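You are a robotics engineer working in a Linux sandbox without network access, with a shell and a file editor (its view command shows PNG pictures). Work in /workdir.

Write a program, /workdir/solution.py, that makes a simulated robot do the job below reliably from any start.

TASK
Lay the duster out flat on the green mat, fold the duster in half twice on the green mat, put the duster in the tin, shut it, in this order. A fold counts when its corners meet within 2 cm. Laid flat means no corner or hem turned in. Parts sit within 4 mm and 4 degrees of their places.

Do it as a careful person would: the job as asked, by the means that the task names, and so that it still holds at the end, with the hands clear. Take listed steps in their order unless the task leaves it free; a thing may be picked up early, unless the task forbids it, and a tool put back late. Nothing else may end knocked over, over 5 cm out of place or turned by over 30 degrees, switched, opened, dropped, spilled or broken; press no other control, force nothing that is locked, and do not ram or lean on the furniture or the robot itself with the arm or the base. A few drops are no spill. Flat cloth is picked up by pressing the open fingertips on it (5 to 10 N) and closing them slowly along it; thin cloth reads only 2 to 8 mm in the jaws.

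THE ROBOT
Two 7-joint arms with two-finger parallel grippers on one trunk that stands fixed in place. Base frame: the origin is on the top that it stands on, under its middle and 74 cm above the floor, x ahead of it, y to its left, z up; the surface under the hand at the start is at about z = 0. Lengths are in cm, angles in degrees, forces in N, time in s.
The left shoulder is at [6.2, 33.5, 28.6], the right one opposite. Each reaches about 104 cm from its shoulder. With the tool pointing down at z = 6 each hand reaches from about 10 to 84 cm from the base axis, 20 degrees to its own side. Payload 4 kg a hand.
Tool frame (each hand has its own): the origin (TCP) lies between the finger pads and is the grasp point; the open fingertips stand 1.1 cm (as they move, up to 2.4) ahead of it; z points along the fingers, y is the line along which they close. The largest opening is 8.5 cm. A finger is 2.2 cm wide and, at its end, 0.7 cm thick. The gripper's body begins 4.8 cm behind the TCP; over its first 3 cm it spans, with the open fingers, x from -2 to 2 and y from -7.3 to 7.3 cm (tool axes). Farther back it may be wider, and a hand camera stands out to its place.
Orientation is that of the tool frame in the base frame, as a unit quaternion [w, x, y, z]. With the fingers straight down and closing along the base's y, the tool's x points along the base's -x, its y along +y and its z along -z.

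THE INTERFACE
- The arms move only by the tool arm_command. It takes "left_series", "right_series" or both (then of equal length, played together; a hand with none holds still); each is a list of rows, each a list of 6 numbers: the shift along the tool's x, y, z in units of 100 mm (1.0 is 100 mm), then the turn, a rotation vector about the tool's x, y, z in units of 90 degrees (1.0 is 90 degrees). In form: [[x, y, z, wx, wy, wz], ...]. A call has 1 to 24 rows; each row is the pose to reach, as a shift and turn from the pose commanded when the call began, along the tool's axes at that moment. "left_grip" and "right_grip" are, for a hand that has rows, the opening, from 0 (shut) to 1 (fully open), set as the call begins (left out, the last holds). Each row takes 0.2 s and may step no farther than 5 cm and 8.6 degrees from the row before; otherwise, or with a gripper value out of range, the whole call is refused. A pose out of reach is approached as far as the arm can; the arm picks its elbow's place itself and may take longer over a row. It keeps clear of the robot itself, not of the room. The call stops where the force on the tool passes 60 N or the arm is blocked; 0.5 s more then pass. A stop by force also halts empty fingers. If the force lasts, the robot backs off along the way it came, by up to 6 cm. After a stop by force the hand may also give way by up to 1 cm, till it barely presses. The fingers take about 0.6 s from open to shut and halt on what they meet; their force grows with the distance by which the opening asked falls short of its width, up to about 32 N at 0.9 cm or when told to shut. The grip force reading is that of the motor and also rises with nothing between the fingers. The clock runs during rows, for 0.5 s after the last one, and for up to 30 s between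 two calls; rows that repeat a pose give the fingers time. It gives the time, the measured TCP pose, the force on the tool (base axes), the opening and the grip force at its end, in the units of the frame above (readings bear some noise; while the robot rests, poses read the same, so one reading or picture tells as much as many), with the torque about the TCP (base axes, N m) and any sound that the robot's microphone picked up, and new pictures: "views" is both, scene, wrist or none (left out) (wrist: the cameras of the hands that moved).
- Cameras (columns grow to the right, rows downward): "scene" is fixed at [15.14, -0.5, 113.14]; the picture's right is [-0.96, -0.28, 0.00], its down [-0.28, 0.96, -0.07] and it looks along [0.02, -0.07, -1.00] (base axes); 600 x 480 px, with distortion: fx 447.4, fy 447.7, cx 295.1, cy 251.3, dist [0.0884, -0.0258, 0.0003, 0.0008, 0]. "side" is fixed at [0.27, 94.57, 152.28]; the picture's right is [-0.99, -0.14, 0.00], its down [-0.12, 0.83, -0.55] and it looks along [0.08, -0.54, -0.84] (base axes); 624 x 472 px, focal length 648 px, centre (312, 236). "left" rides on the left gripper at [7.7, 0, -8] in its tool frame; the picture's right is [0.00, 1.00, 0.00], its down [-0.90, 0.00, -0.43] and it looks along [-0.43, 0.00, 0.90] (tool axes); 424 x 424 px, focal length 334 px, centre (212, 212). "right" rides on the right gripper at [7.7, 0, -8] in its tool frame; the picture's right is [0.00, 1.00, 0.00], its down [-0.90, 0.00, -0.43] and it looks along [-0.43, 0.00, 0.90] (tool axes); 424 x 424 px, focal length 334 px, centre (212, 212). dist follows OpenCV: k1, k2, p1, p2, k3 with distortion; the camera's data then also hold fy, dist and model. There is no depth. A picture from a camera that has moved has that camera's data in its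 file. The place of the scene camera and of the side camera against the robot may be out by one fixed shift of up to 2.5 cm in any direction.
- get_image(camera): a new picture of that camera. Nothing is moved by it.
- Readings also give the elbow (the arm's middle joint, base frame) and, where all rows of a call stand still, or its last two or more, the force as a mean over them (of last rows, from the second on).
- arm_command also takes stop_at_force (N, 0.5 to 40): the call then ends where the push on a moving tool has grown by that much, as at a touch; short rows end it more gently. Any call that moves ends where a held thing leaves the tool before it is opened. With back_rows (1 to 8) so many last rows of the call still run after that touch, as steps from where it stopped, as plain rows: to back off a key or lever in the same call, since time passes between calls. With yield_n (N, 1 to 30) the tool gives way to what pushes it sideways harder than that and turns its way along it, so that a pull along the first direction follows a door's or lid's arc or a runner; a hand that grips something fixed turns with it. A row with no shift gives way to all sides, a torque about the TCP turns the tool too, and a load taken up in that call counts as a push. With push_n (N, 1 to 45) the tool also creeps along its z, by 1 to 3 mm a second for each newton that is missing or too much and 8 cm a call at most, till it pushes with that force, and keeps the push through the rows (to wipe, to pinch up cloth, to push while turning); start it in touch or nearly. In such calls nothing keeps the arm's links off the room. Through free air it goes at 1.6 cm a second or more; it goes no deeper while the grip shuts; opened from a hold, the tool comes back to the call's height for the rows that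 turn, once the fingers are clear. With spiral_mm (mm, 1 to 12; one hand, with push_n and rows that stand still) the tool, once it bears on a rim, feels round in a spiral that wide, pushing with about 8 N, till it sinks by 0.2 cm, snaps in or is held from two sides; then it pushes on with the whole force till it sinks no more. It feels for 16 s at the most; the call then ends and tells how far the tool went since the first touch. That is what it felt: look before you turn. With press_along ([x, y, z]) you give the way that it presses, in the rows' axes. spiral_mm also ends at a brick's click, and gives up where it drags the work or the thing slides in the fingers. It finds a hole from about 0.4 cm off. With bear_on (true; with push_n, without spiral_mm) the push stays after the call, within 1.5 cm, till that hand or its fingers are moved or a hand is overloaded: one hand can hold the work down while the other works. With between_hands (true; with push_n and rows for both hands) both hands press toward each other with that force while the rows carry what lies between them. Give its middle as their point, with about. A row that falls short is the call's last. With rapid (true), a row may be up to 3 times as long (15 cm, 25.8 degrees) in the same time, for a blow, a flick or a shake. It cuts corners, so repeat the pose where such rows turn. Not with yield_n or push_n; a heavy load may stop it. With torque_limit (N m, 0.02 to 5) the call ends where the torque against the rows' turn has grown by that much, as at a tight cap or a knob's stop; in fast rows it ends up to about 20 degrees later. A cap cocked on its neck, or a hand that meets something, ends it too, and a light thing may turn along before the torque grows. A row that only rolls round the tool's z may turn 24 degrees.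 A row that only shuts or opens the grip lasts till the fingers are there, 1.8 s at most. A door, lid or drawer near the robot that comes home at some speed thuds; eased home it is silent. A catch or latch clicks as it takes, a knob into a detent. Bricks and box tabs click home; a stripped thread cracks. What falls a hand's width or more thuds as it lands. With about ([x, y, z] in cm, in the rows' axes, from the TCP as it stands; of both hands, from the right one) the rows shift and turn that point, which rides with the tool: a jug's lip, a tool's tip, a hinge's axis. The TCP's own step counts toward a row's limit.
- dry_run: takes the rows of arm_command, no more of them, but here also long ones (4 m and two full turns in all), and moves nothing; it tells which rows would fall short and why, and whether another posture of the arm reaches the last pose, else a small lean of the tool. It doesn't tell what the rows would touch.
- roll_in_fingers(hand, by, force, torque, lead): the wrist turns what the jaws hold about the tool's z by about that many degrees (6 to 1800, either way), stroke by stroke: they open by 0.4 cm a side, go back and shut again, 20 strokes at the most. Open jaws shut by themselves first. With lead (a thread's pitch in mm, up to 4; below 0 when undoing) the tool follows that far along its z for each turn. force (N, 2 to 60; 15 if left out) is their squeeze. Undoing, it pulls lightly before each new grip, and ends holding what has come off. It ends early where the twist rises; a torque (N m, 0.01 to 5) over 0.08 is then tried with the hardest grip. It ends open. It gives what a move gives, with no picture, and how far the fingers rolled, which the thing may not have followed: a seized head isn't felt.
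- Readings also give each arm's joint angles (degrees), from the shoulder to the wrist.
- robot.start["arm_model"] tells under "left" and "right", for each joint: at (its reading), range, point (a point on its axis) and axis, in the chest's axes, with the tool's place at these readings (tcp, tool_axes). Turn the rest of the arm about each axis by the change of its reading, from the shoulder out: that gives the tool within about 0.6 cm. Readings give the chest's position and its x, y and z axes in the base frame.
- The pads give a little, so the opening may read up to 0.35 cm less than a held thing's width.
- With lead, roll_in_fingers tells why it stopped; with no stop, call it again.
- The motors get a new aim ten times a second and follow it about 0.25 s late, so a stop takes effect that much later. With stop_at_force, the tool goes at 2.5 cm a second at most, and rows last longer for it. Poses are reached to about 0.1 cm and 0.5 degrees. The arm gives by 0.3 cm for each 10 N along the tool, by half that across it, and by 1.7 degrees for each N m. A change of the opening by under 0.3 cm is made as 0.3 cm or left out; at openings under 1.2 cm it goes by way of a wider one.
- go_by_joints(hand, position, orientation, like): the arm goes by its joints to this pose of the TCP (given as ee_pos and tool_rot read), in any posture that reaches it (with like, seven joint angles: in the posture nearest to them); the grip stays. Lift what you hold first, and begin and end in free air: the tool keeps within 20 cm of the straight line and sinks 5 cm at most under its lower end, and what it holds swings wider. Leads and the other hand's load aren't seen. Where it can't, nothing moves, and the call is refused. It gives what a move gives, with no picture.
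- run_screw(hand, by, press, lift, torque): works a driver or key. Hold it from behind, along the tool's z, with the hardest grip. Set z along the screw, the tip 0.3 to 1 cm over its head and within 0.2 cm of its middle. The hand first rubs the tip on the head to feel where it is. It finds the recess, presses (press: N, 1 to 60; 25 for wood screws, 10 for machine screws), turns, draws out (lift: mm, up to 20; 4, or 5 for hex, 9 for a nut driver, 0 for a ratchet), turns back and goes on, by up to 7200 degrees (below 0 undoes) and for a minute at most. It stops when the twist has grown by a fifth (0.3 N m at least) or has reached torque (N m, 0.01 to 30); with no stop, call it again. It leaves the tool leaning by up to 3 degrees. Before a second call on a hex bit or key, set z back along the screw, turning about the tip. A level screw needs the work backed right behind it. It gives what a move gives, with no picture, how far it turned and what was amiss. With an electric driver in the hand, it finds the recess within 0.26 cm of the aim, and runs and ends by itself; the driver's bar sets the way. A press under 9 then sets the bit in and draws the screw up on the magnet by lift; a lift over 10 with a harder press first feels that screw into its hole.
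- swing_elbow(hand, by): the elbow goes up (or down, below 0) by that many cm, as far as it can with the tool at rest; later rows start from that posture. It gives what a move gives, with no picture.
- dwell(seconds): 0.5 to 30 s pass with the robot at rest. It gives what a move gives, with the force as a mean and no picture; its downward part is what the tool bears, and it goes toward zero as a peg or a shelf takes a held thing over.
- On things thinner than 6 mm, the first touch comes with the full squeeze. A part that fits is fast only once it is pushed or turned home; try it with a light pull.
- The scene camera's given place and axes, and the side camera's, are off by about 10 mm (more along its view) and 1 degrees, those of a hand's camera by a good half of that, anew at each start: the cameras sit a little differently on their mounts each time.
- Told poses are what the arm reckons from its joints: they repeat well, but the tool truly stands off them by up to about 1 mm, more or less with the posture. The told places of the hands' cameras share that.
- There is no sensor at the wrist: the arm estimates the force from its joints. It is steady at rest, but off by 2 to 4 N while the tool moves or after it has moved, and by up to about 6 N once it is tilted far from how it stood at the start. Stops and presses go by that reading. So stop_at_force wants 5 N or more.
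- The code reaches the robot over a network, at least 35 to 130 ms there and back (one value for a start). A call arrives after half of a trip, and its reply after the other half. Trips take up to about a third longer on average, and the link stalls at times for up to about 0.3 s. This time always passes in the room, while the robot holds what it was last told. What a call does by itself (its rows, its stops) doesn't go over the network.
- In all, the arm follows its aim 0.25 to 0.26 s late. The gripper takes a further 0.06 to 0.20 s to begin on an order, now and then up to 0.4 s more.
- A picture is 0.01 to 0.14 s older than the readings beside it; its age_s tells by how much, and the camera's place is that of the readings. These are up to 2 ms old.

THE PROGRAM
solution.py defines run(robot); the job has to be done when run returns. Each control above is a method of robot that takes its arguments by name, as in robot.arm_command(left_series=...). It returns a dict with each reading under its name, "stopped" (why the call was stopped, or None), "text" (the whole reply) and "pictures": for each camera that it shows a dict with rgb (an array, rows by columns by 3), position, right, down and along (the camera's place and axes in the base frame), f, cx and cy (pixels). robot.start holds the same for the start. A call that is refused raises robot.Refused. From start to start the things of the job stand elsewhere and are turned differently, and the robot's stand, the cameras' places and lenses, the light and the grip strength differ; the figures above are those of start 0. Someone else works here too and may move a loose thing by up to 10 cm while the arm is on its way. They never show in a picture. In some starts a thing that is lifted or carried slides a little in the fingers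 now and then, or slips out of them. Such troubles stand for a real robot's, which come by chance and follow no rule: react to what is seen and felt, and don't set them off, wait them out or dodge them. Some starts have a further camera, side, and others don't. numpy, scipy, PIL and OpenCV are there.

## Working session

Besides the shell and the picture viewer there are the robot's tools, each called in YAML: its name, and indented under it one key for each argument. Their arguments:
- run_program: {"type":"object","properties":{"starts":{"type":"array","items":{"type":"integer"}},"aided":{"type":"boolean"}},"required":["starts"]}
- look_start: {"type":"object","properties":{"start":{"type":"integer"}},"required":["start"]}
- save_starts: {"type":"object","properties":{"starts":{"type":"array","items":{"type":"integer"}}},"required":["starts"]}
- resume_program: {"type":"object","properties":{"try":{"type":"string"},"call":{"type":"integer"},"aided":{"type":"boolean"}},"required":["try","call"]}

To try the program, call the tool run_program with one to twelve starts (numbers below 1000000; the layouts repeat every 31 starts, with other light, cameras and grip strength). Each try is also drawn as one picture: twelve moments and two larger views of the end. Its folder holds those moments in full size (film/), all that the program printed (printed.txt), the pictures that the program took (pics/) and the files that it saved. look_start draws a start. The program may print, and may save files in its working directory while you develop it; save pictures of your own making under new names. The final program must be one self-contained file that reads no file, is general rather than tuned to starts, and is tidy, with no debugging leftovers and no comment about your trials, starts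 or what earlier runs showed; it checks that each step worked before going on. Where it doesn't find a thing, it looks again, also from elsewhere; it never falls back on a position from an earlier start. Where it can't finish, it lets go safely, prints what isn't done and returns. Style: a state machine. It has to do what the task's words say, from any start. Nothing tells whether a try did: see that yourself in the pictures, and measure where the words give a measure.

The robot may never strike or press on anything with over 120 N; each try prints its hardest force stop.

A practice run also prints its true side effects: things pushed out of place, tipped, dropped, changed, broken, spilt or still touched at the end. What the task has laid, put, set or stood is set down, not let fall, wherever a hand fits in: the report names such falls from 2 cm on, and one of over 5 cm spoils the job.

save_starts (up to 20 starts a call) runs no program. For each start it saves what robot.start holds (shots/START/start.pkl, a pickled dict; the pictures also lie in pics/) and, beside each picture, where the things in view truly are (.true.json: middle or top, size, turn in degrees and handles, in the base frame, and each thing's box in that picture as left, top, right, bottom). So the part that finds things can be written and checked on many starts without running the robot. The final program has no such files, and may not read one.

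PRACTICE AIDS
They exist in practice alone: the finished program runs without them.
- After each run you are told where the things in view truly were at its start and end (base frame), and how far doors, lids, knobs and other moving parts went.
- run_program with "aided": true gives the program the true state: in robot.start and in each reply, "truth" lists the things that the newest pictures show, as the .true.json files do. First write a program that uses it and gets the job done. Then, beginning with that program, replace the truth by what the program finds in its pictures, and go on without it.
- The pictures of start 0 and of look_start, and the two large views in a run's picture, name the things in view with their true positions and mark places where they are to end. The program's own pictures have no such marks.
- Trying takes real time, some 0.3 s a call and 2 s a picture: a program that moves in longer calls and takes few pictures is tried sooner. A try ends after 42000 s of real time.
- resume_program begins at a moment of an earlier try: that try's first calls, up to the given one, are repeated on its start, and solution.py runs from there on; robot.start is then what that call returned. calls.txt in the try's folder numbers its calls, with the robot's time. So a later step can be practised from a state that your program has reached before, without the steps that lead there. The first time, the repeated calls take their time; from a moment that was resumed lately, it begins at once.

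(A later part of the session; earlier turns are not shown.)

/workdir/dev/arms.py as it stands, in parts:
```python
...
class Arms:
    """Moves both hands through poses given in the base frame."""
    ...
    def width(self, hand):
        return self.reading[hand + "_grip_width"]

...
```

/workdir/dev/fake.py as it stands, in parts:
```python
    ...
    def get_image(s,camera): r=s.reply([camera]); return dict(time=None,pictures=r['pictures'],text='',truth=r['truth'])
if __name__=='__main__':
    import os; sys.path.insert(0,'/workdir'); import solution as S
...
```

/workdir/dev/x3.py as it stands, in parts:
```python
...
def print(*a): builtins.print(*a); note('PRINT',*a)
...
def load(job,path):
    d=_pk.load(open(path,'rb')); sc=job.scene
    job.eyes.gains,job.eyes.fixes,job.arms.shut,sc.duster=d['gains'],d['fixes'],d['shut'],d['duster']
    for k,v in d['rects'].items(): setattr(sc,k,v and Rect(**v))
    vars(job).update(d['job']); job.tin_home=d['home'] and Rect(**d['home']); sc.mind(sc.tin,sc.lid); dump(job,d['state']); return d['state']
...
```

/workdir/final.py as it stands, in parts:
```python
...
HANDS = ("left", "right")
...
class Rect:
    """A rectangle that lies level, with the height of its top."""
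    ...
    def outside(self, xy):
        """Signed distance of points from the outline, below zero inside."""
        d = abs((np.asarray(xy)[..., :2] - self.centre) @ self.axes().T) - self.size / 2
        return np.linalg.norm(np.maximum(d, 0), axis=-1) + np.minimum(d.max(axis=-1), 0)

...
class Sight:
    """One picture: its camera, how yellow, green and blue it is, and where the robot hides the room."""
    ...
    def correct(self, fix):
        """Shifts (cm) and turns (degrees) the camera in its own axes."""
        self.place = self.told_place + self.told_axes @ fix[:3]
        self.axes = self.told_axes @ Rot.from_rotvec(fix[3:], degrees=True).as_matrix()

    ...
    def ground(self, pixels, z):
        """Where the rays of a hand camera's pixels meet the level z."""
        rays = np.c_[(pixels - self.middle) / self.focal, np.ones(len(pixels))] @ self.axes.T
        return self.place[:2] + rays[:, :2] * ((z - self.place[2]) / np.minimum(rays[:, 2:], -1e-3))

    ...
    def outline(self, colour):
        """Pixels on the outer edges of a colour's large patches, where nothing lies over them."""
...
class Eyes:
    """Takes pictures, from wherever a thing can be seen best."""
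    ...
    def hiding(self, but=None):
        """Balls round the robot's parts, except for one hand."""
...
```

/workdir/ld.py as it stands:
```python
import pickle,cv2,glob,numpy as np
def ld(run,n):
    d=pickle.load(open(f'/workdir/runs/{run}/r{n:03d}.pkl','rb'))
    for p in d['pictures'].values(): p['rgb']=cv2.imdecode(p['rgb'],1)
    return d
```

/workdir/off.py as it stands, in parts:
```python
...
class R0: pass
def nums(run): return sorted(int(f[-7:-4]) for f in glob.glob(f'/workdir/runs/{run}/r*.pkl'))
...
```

View /workdir/m.png

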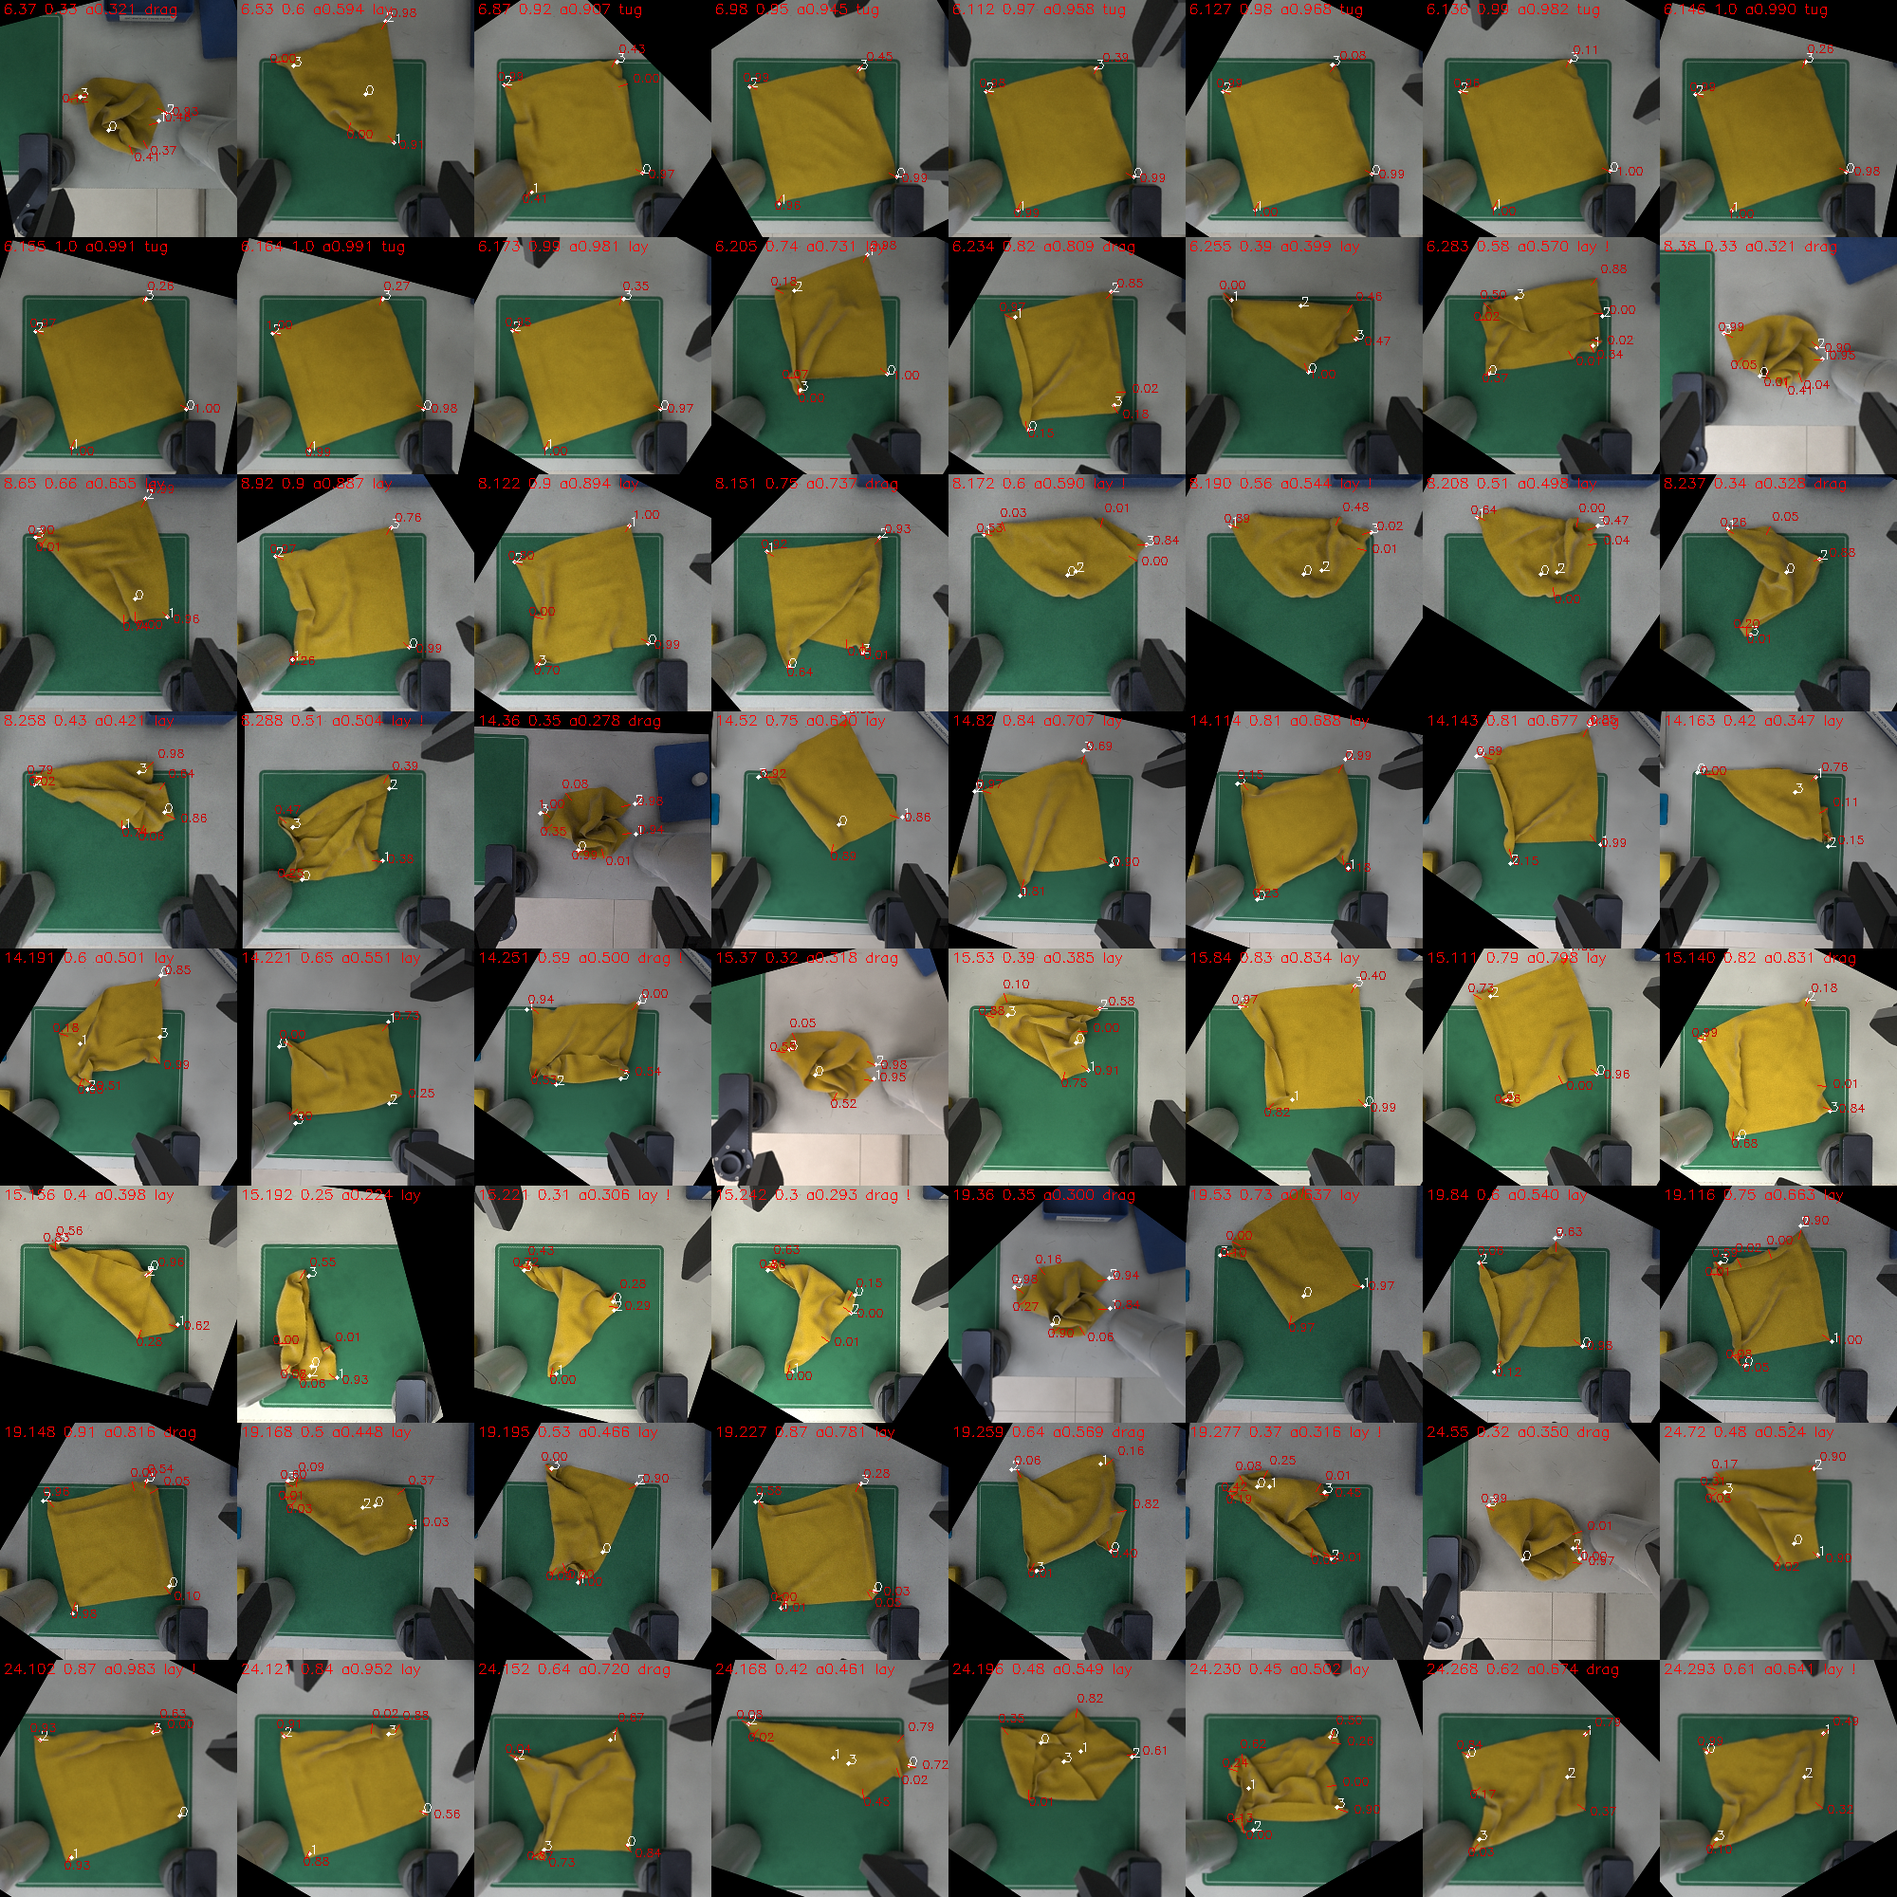

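```bash
cd /workdir; cat off.py; cat > t9.py <<'E'
import pickle,glob,numpy as np
for s in (0,1,2,3,4,5,6,8,14,15,19,24):
    st=pickle.load(open(sorted(glob.glob(f'runs/028_start{s}/state*.pk'))[-1],'rb'))
    m=st['rects']['mat']
    print(s,np.round(m['centre'],2),round(m['yaw'],2),np.round(m['size'],2),'L',st['fixes']['left'].round(2),'R',st['fixes']['right'].round(2))
E
python3 t9.py
```

```text
import glob,re,sys,time
from ld import *
exec(''.join(open(f'/workdir/dev/{n}.py').read() for n in ('core','sight','cloth','arms','eyes')))
class R0: pass
def nums(run): return sorted(int(f[-7:-4]) for f in glob.glob(f'/workdir/runs/{run}/r*.pkl'))
def replay(run,fixes=None,only=None):
    r=R0(); r.start=ld(run,0); a=Arms(r); e=Eyes(r,a); out={}
    if fixes: e.fixes.update(fixes)
    if r.start['time']>1:
        import pickle; e.gains=pickle.load(open(f'/workdir/cal{run.split("start")[1]}.pkl','rb'))[0]
    for n in nums(run)[1:]:
        if only and n not in only: continue
        d=ld(run,n)
        if 'left_ee_pos' in d: a.reading=d
        for c,p in d['pictures'].items():
            s=Sight(p,e.gains[c],e.fixes[c],e.hiding(c),a.width(c) if c in HANDS else None); s.rgb=p['rgb']; s.cam=c; s.truth={t['name']:t for t in d.get('truth',[])}; s.n=n
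            out[n,c]=s
    return out,{t['name']:t for t in r.start.get('truth',[])}
def calib(run):
    S,T=replay(run); L=list(S.values())
    ch=Chart([L[2],L[5]],'green',(15,15),40,0.4).keep_largest(1.5); m0=bounding(ch.rim,0.2)
    mat,fx=calibrate([(s.cam,s) for s in L[1:8]],m0)
    for s in L[1:]: s.correct(fx[s.cam])
    return L,T
def topdown(s,ch,z=0.3):
    at=s.pixels(np.dstack([ch.xy,np.full(ch.xy.shape[:2],z)])).astype(np.float32)
    return cv2.remap(s.rgb[:,:,::-1],at,None,cv2.INTER_CUBIC)
def px(ch,p): return tuple(int(v) for v in np.round((np.asarray(p)[:2]-ch.origin)/ch.cell))
def show(ims,cols):
    ims=[np.ascontiguousarray(i) for i in ims]
    while len(ims)%cols: ims.append(0*ims[0])
    cv2.imwrite('/workdir/m.png',np.vstack([np.hstack(ims[i:i+cols]) for i in range(0,len(ims),cols)]))
def upright(im): return np.ascontiguousarray(im.transpose(1,0,2)[::-1,::-1])
def draw(s,o,c=None,label='',size=530):
    im=upright(topdown(s,o)); k=size/len(im); im=cv2.resize(im,(size,size),interpolation=cv2.INTER_CUBIC)
    P=lambda p:tuple(int(v) for v in (size-(np.asarray(p)[:2]-o.origin)/o.cell*k-k/2)[::-1])
    for p,op in zip(o.rim[::3],o.open[::3]): cv2.circle(im,P(p),0,(255,0,0) if op else (0,0,255),-1)
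    if c is not None:
        for i,p in enumerate(c): cv2.circle(im,P(p),2,(255,255,255),-1);cv2.putText(im,str(i),P(p),0,.45,(255,255,255),1)
    for t in o.tips:
        cv2.line(im,P(t.place),P(t.place+2*unit(t.inward)),(0,0,255),1); cv2.putText(im,f'{t.quality:.2f}',P(t.place-1.5*unit(t.inward)),0,.4,(0,0,200),1)
    cv2.putText(im,label,(3,14),0,.5,(0,0,255),1)
    return im
0 [15.22 16.89] -0.29 [36.38 37.45] L [ 0.48 -0.19  0.38 -0.29 -0.14  0.49] R [ 0.13  0.23  0.62  0.08  0.36 -0.02]
1 [15.04 16.95] 0.15 [37.05 38.09] L [ 1.07 -0.18 -0.92 -0.07  0.16 -0.2 ] R [-0.19  0.04 -0.01  0.33 -0.11 -0.12]
2 [15.39 17.11] -0.92 [36.44 37.52] L [ 0.88 -0.69 -0.07  0.8  -0.09  0.37] R [ 0.36 -0.16 -2.18  0.03 -0.07  1.53]
3 [15.22 16.94] -0.37 [36.49 37.52] L [-0.17  0.13  0.16  0.37 -0.17  0.18] R [ 0.13 -0.03 -0.21  0.01  0.42 -0.09]
4 [15.15 17.13] -0.44 [36.87 37.9 ] L [ 0.56 -0.65  1.08 -0.09  0.49 -0.22] R [ 0.25 -0.31  0.16  0.49  0.37  0.18]
5 [14.98 16.83] 0.28 [37.27 38.3 ] L [-0.02  0.65 -2.27  0.06  0.25 -0.26] R [-0.13  0.53 -0.7   0.09 -0.07 -0.94]
6 [15.21 17.04] -0.4 [36.74 37.79] L [ 0.17  0.   -0.77 -0.04 -0.25  0.55] R [-0.58  0.09  0.01  0.19  0.21 -0.06]
8 [15.09 16.93] -0.09 [36.71 37.77] L [-0.32  0.65 -0.2   0.   -0.38  0.86] R [ 0.04 -0.23 -0.2   0.02 -0.21  0.45]
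14 [15.6  16.97] -1.55 [34.31 35.3 ] L [ 0.72  0.19  3.09  0.99 -0.79  1.72] R [-0.71 -0.4   2.99 -0.56  1.1   1.53]
15 [15.14 17.16] -0.64 [37.24 38.28] L [-0.53  0.02 -0.35 -0.65 -0.08 -0.07] R [-0.38  1.02  0.19  0.18  0.52  0.33]
19 [15.29 16.81] -0.95 [35.22 36.23] L [ 0.15 -0.19  3.27  0.61 -1.03  0.68] R [-0.27 -0.58  2.85 -0.05  1.29  0.93]
24 [14.75 17.24] -0.65 [38.73 39.77] L [ 0.22  0.3  -3.29  0.03 -0.69  0.17] R [ 0.53  0.9  -3.86  0.16 -0.43 -0.01]
```

```bash
cd /workdir; cat ld.py; cat > t9.py <<'E'
import pickle,glob,numpy as np
for s in list(range(40))+[58,65,66,94,96]:
    try: d=pickle.load(open(f'shots/{s}/start.pkl','rb'))
    except Exception as e: print(s,e); continue
    print(s,{c:(p['rgb'].shape[:2],round(p['f'],1),p.get('fy'),round(p['cx'],1),round(p['cy'],1),p.get('dist'),p.get('model')) for c,p in d['pictures'].items() if c in('left','right')})
E
python3 t9.py | cut -c1-330
```

```text
import pickle,cv2,glob,numpy as np
def ld(run,n):
    d=pickle.load(open(f'/workdir/runs/{run}/r{n:03d}.pkl','rb'))
    for p in d['pictures'].values(): p['rgb']=cv2.imdecode(p['rgb'],1)
    return d
0 {'right': ((424, 424), 333.7, None, 212.0, 212.0, None, None), 'left': ((424, 424), 333.7, None, 212.0, 212.0, None, None)}
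1 {'right': ((424, 424), 333.7, None, 212.0, 212.0, None, None), 'left': ((424, 424), 333.7, None, 212.0, 212.0, None, None)}
2 {'right': ((424, 424), 333.7, None, 212.0, 212.0, None, None), 'left': ((424, 424), 333.7, None, 212.0, 212.0, None, None)}
3 {'right': ((424, 424), 333.7, None, 212.0, 212.0, None, None), 'left': ((424, 424), 333.7, None, 212.0, 212.0, None, None)}
4 {'right': ((424, 424), 333.7, None, 212.0, 212.0, None, None), 'left': ((424, 424), 333.7, None, 212.0, 212.0, None, None)}
5 {'right': ((424, 424), 333.7, None, 212.0, 212.0, None, None), 'left': ((424, 424), 333.7, None, 212.0, 212.0, None, None)}
6 {'right': ((424, 424), 333.7, None, 212.0, 212.0, None, None), 'left': ((424, 424), 333.7, None, 212.0, 212.0, None, None)}
7 {'right': ((424, 424), 333.7, None, 212.0, 212.0, None, None), 'left': ((424, 424), 333.7, None, 212.0, 212.0, None, None)}
8 {'right': ((424, 424), 333.7, None, 212.0, 212.0, None, None), 'left': ((424, 424), 333.7, None, 212.0, 212.0, None, None)}
9 {'right': ((424, 424), 333.7, None, 212.0, 212.0, None, None), 'left': ((424, 424), 333.7, None, 212.0, 212.0, None, None)}
10 {'right': ((424, 424), 333.7, None, 212.0, 212.0, None, None), 'left': ((424, 424), 333.7, None, 212.0, 212.0, None, None)}
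11 {'right': ((424, 424), 333.7, None, 212.0, 212.0, None, None), 'left': ((424, 424), 333.7, None, 212.0, 212.0, None, None)}
12 {'right': ((424, 424), 333.7, None, 212.0, 212.0, None, None), 'left': ((424, 424), 333.7, None, 212.0, 212.0, None, None)}
13 {'right': ((424, 424), 333.7, None, 212.0, 212.0, None, None), 'left': ((424, 424), 333.7, None, 212.0, 212.0, None, None)}
14 {'right': ((424, 424), 333.7, None, 212.0, 212.0, None, None), 'left': ((424, 424), 333.7, None, 212.0, 212.0, None, None)}
15 {'right': ((424, 424), 333.7, None, 212.0, 212.0, None, None), 'left': ((424, 424), 333.7, None, 212.0, 212.0, None, None)}
16 {'right': ((424, 424), 333.7, None, 212.0, 212.0, None, None), 'left': ((424, 424), 333.7, None, 212.0, 212.0, None, None)}
17 {'right': ((424, 424), 333.7, None, 212.0, 212.0, None, None), 'left': ((424, 424), 333.7, None, 212.0, 212.0, None, None)}
18 {'right': ((424, 424), 333.7, None, 212.0, 212.0, None, None), 'left': ((424, 424), 333.7, None, 212.0, 212.0, None, None)}
19 {'right': ((424, 424), 333.7, None, 212.0, 212.0, None, None), 'left': ((424, 424), 333.7, None, 212.0, 212.0, None, None)}
20 {'right': ((424, 424), 333.7, None, 212.0, 212.0, None, None), 'left': ((424, 424), 333.7, None, 212.0, 212.0, None, None)}
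21 {'right': ((424, 424), 333.7, None, 212.0, 212.0, None, None), 'left': ((424, 424), 333.7, None, 212.0, 212.0, None, None)}
22 {'right': ((424, 424), 333.7, None, 212.0, 212.0, None, None), 'left': ((424, 424), 333.7, None, 212.0, 212.0, None, None)}
23 {'right': ((424, 424), 333.7, None, 212.0, 212.0, None, None), 'left': ((424, 424), 333.7, None, 212.0, 212.0, None, None)}
24 {'right': ((424, 424), 333.7, None, 212.0, 212.0, None, None), 'left': ((424, 424), 333.7, None, 212.0, 212.0, None, None)}
25 {'right': ((424, 424), 333.7, None, 212.0, 212.0, None, None), 'left': ((424, 424), 333.7, None, 212.0, 212.0, None, None)}
26 {'right': ((424, 424), 333.7, None, 212.0, 212.0, None, None), 'left': ((424, 424), 333.7, None, 212.0, 212.0, None, None)}
27 {'right': ((424, 424), 333.7, None, 212.0, 212.0, None, None), 'left': ((424, 424), 333.7, None, 212.0, 212.0, None, None)}
28 {'right': ((424, 424), 333.7, None, 212.0, 212.0, None, None), 'left': ((424, 424), 333.7, None, 212.0, 212.0, None, None)}
29 {'right': ((424, 424), 333.7, None, 212.0, 212.0, None, None), 'left': ((424, 424), 333.7, None, 212.0, 212.0, None, None)}
30 {'right': ((424, 424), 333.7, None, 212.0, 212.0, None, None), 'left': ((424, 424), 333.7, None, 212.0, 212.0, None, None)}
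31 {'right': ((424, 424), 333.7, None, 212.0, 212.0, None, None), 'left': ((424, 424), 333.7, None, 212.0, 212.0, None, None)}
32 {'right': ((424, 424), 333.7, None, 212.0, 212.0, None, None), 'left': ((424, 424), 333.7, None, 212.0, 212.0, None, None)}
33 {'right': ((424, 424), 333.7, None, 212.0, 212.0, None, None), 'left': ((424, 424), 333.7, None, 212.0, 212.0, None, None)}
34 {'right': ((424, 424), 333.7, None, 212.0, 212.0, None, None), 'left': ((424, 424), 333.7, None, 212.0, 212.0, None, None)}
35 {'right': ((424, 424), 333.7, None, 212.0, 212.0, None, None), 'left': ((424, 424), 333.7, None, 212.0, 212.0, None, None)}
36 {'right': ((424, 424), 333.7, None, 212.0, 212.0, None, None), 'left': ((424, 424), 333.7, None, 212.0, 212.0, None, None)}
37 {'right': ((424, 424), 333.7, None, 212.0, 212.0, None, None), 'left': ((424, 424), 333.7, None, 212.0, 212.0, None, None)}
38 {'right': ((424, 424), 333.7, None, 212.0, 212.0, None, None), 'left': ((424, 424), 333.7, None, 212.0, 212.0, None, None)}
39 {'right': ((424, 424), 333.7, None, 212.0, 212.0, None, None), 'left': ((424, 424), 333.7, None, 212.0, 212.0, None, None)}
58 [Errno 2] No such file or directory: 'shots/58/start.pkl'
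65 [Errno 2] No such file or directory: 'shots/65/start.pkl'
66 [Errno 2] No such file or directory: 'shots/66/start.pkl'
94 [Errno 2] No such file or directory: 'shots/94/start.pkl'
96 [Errno 2] No such file or directory: 'shots/96/start.pkl'
```

```bash
cd /workdir; cat > t9.py <<'E'
from off import *
import pickle
def sights(run):
    r=R0(); r.start=ld(run,0); a=Arms(r); e=Eyes(r,a); out=[]
    for n in nums(run)[1:]:
        d=ld(run,n)
        if 'left_ee_pos' in d: a.reading=d
        for c,p in d['pictures'].items():
            if c in HANDS:
                s=Sight(p,e.gains[c],np.zeros(6),e.hiding(c),a.width(c)); s.rgb=p['rgb']; s.n=n; s.age=p.get('age_s'); out.append((c,s))
        if len(out)>=6: break
    return out,{t['name']:t for t in r.start.get('truth',[])}
if __name__=='__main__':
  for st in (0,1,2,3,5,14,19,24):
    S,T=sights(f'028_start{st}')
    m=[t for n,t in T.items() if 'mat' in n][0]
    if st==0: print(m)
    mat=Rect((15,17),0,(36.6,37.6),0.2)
    edges=[(h,s,s.outline('green')) for h,s in S]
    edges=[(h,s,e[abs(mat.outside(s.ground(e,.2)))<2.5]) for h,s,e in edges]
    f0=S[0][1].focal.copy()
    for mode in('fix','f'):
        def mis(v,sep=False):
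            rect=Rect(v[:2],v[2],v[3:5],.2); parts=[]
            for h,s,e in edges:
                k=HANDS.index(h); s.correct(v[5+6*k:11+6*k]); s.focal=f0*(1+v[17+k]/100*(mode=='f'))
                parts.append(rect.outside(s.ground(e,.2))/3)
            if sep: return parts
            return np.hstack(parts+[v[5:]/12,(v[3:5]-mat.size)*0])
        v=np.r_[15,17,0,36.6,37.6,np.zeros(14)]
        for sc in(.2,.03): R=least_squares(mis,v,loss='cauchy',f_scale=sc,max_nfev=60); v=R.x
        print(st,mode,v.round(2).tolist(),'cost %.3f'%R.cost,[(len(p),round(float(np.median(abs(p))*3),3)) for p in mis(v,True)])
    print([s.age for h,s in S])
E
python3 t9.py
```

```text
{'name': 'green mat', 'top': [15.0, 17.0, 0.2], 'size': [37.6, 36.6], 'yaw': -90.0}
0 fix [15.22, 16.89, -0.29, 36.38, 37.45, 0.48, -0.19, 0.38, -0.29, -0.14, 0.49, 0.13, 0.23, 0.62, 0.08, 0.36, -0.02, 0.0, 0.0] cost 0.039 [(126, 0.014), (125, 0.012), (168, 0.013), (204, 0.02), (165, 0.011), (165, 0.015)]
0 f [15.21, 16.88, -0.23, 36.44, 37.5, 0.46, -0.16, 0.17, -0.28, -0.09, 0.44, 0.14, 0.24, 0.46, 0.07, 0.36, -0.07, 0.25, 0.13] cost 0.039 [(126, 0.014), (125, 0.012), (168, 0.014), (204, 0.02), (165, 0.011), (165, 0.015)]
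[0.046, 0.037, 0.032, 0.041, 0.03, 0.025]
1 fix [15.04, 16.95, 0.15, 37.05, 38.09, 1.07, -0.18, -0.92, -0.07, 0.16, -0.2, -0.19, 0.04, -0.01, 0.33, -0.11, -0.12, 0.0, 0.0] cost 0.080 [(144, 0.01), (171, 0.01), (213, 0.014), (212, 0.015), (172, 0.007), (189, 0.01)]
1 f [15.06, 16.98, -0.0, 36.95, 37.98, 1.12, -0.23, -0.56, -0.12, 0.07, -0.07, -0.19, 0.04, 0.18, 0.38, -0.1, 0.02, -0.4, -0.04] cost 0.078 [(144, 0.009), (171, 0.008), (213, 0.015), (212, 0.015), (172, 0.008), (189, 0.01)]
[0.033, 0.033, 0.028, 0.047, 0.038, 0.045]
2 fix [15.36, 17.11, -0.87, 36.49, 37.56, 0.87, -0.7, -0.15, 0.77, -0.05, 0.33, 0.38, -0.15, -2.26, 0.03, -0.12, 1.49, 0.0, 0.0] cost 0.054 [(135, 0.01), (124, 0.009), (179, 0.015), (238, 0.018), (133, 0.016), (167, 0.011)]
2 f [15.28, 17.04, -0.61, 36.46, 37.51, 0.79, -0.71, -0.09, 0.76, 0.13, 0.08, 0.42, -0.27, -1.79, -0.14, -0.18, 1.24, 0.0, -0.8] cost 0.051 [(135, 0.01), (124, 0.008), (179, 0.013), (238, 0.016), (133, 0.01), (167, 0.01)]
[0.024, 0.027, 0.043, 0.023, 0.042, 0.031]
3 fix [15.22, 16.94, -0.37, 36.49, 37.52, -0.17, 0.13, 0.16, 0.37, -0.17, 0.18, 0.13, -0.03, -0.21, 0.01, 0.42, -0.09, 0.0, 0.0] cost 0.028 [(134, 0.013), (133, 0.013), (179, 0.012), (228, 0.015), (151, 0.009), (180, 0.012)]
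3 f [15.23, 16.96, -0.44, 36.52, 37.55, -0.15, 0.13, 0.14, 0.35, -0.22, 0.25, 0.12, 0.02, -0.33, 0.06, 0.43, -0.02, -0.07, 0.17] cost 0.027 [(134, 0.013), (133, 0.011), (179, 0.012), (228, 0.015), (151, 0.009), (180, 0.012)]
[0.048, 0.019, 0.03, 0.031, 0.04, 0.031]
5 fix [14.98, 16.83, 0.28, 37.27, 38.3, -0.02, 0.65, -2.27, 0.06, 0.25, -0.26, -0.13, 0.53, -0.7, 0.09, -0.07, -0.94, 0.0, 0.0] cost 0.043 [(133, 0.012), (148, 0.012), (212, 0.016), (215, 0.016), (184, 0.007), (196, 0.003)]
5 f [15.08, 16.87, 0.05, 36.82, 37.85, 0.15, 0.58, -1.28, 0.1, -0.01, -0.06, -0.2, 0.43, -0.05, 0.12, 0.06, -0.7, -0.57, 0.09] cost 0.038 [(133, 0.011), (148, 0.009), (212, 0.014), (215, 0.015), (184, 0.007), (196, 0.008)]
[0.089, 0.085, 0.097, 0.115, 0.104, 0.113]
14 fix [15.6, 16.97, -1.55, 34.31, 35.3, 0.72, 0.19, 3.09, 0.99, -0.79, 1.72, -0.71, -0.4, 2.99, -0.56, 1.1, 1.53, 0.0, 0.0] cost 0.140 [(138, 0.03), (159, 0.02), (206, 0.024), (213, 0.018), (160, 0.021), (178, 0.024)]
14 f [14.58, 16.91, -0.34, 24.08, 24.75, 1.45, -2.73, 24.7, -0.03, -1.33, 0.14, 0.43, -3.97, 24.97, -4.54, -0.36, -0.14, -16.67, -17.91] cost 0.172 [(138, 0.018), (159, 0.008), (206, 0.034), (213, 0.082), (160, 0.01), (178, 0.024)]
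[0.023, 0.04, 0.042, 0.041, 0.039, 0.02]
19 fix [15.29, 16.81, -0.95, 35.22, 36.23, 0.15, -0.19, 3.27, 0.61, -1.03, 0.68, -0.27, -0.58, 2.85, -0.05, 1.29, 0.93, 0.0, 0.0] cost 0.071 [(146, 0.027), (170, 0.017), (216, 0.02), (220, 0.023), (164, 0.019), (192, 0.022)]
19 f [15.31, 16.83, -1.01, 35.3, 36.31, 0.16, -0.2, 3.18, 0.57, -1.07, 0.75, -0.28, -0.52, 2.68, 0.02, 1.29, 0.98, -0.08, 0.14] cost 0.070 [(146, 0.029), (170, 0.018), (216, 0.02), (220, 0.022), (164, 0.021), (192, 0.023)]
[0.115, 0.099, 0.112, 0.112, 0.108, 0.117]
24 fix [14.75, 17.24, -0.65, 38.73, 39.77, 0.22, 0.3, -3.29, 0.03, -0.69, 0.17, 0.53, 0.9, -3.86, 0.16, -0.43, -0.01, 0.0, 0.0] cost 0.097 [(125, 0.048), (149, 0.029), (183, 0.021), (214, 0.014), (171, 0.018), (190, 0.035)]
24 f [14.83, 17.34, -0.38, 37.5, 38.49, 0.41, -0.03, 0.29, -0.08, -0.89, -0.13, 0.59, 0.32, 0.01, -0.08, -0.5, -0.24, -3.0, -3.58] cost 0.079 [(125, 0.038), (149, 0.024), (183, 0.023), (214, 0.015), (171, 0.018), (190, 0.024)]
[0.044, 0.028, 0.02, 0.024, 0.041, 0.049]
```

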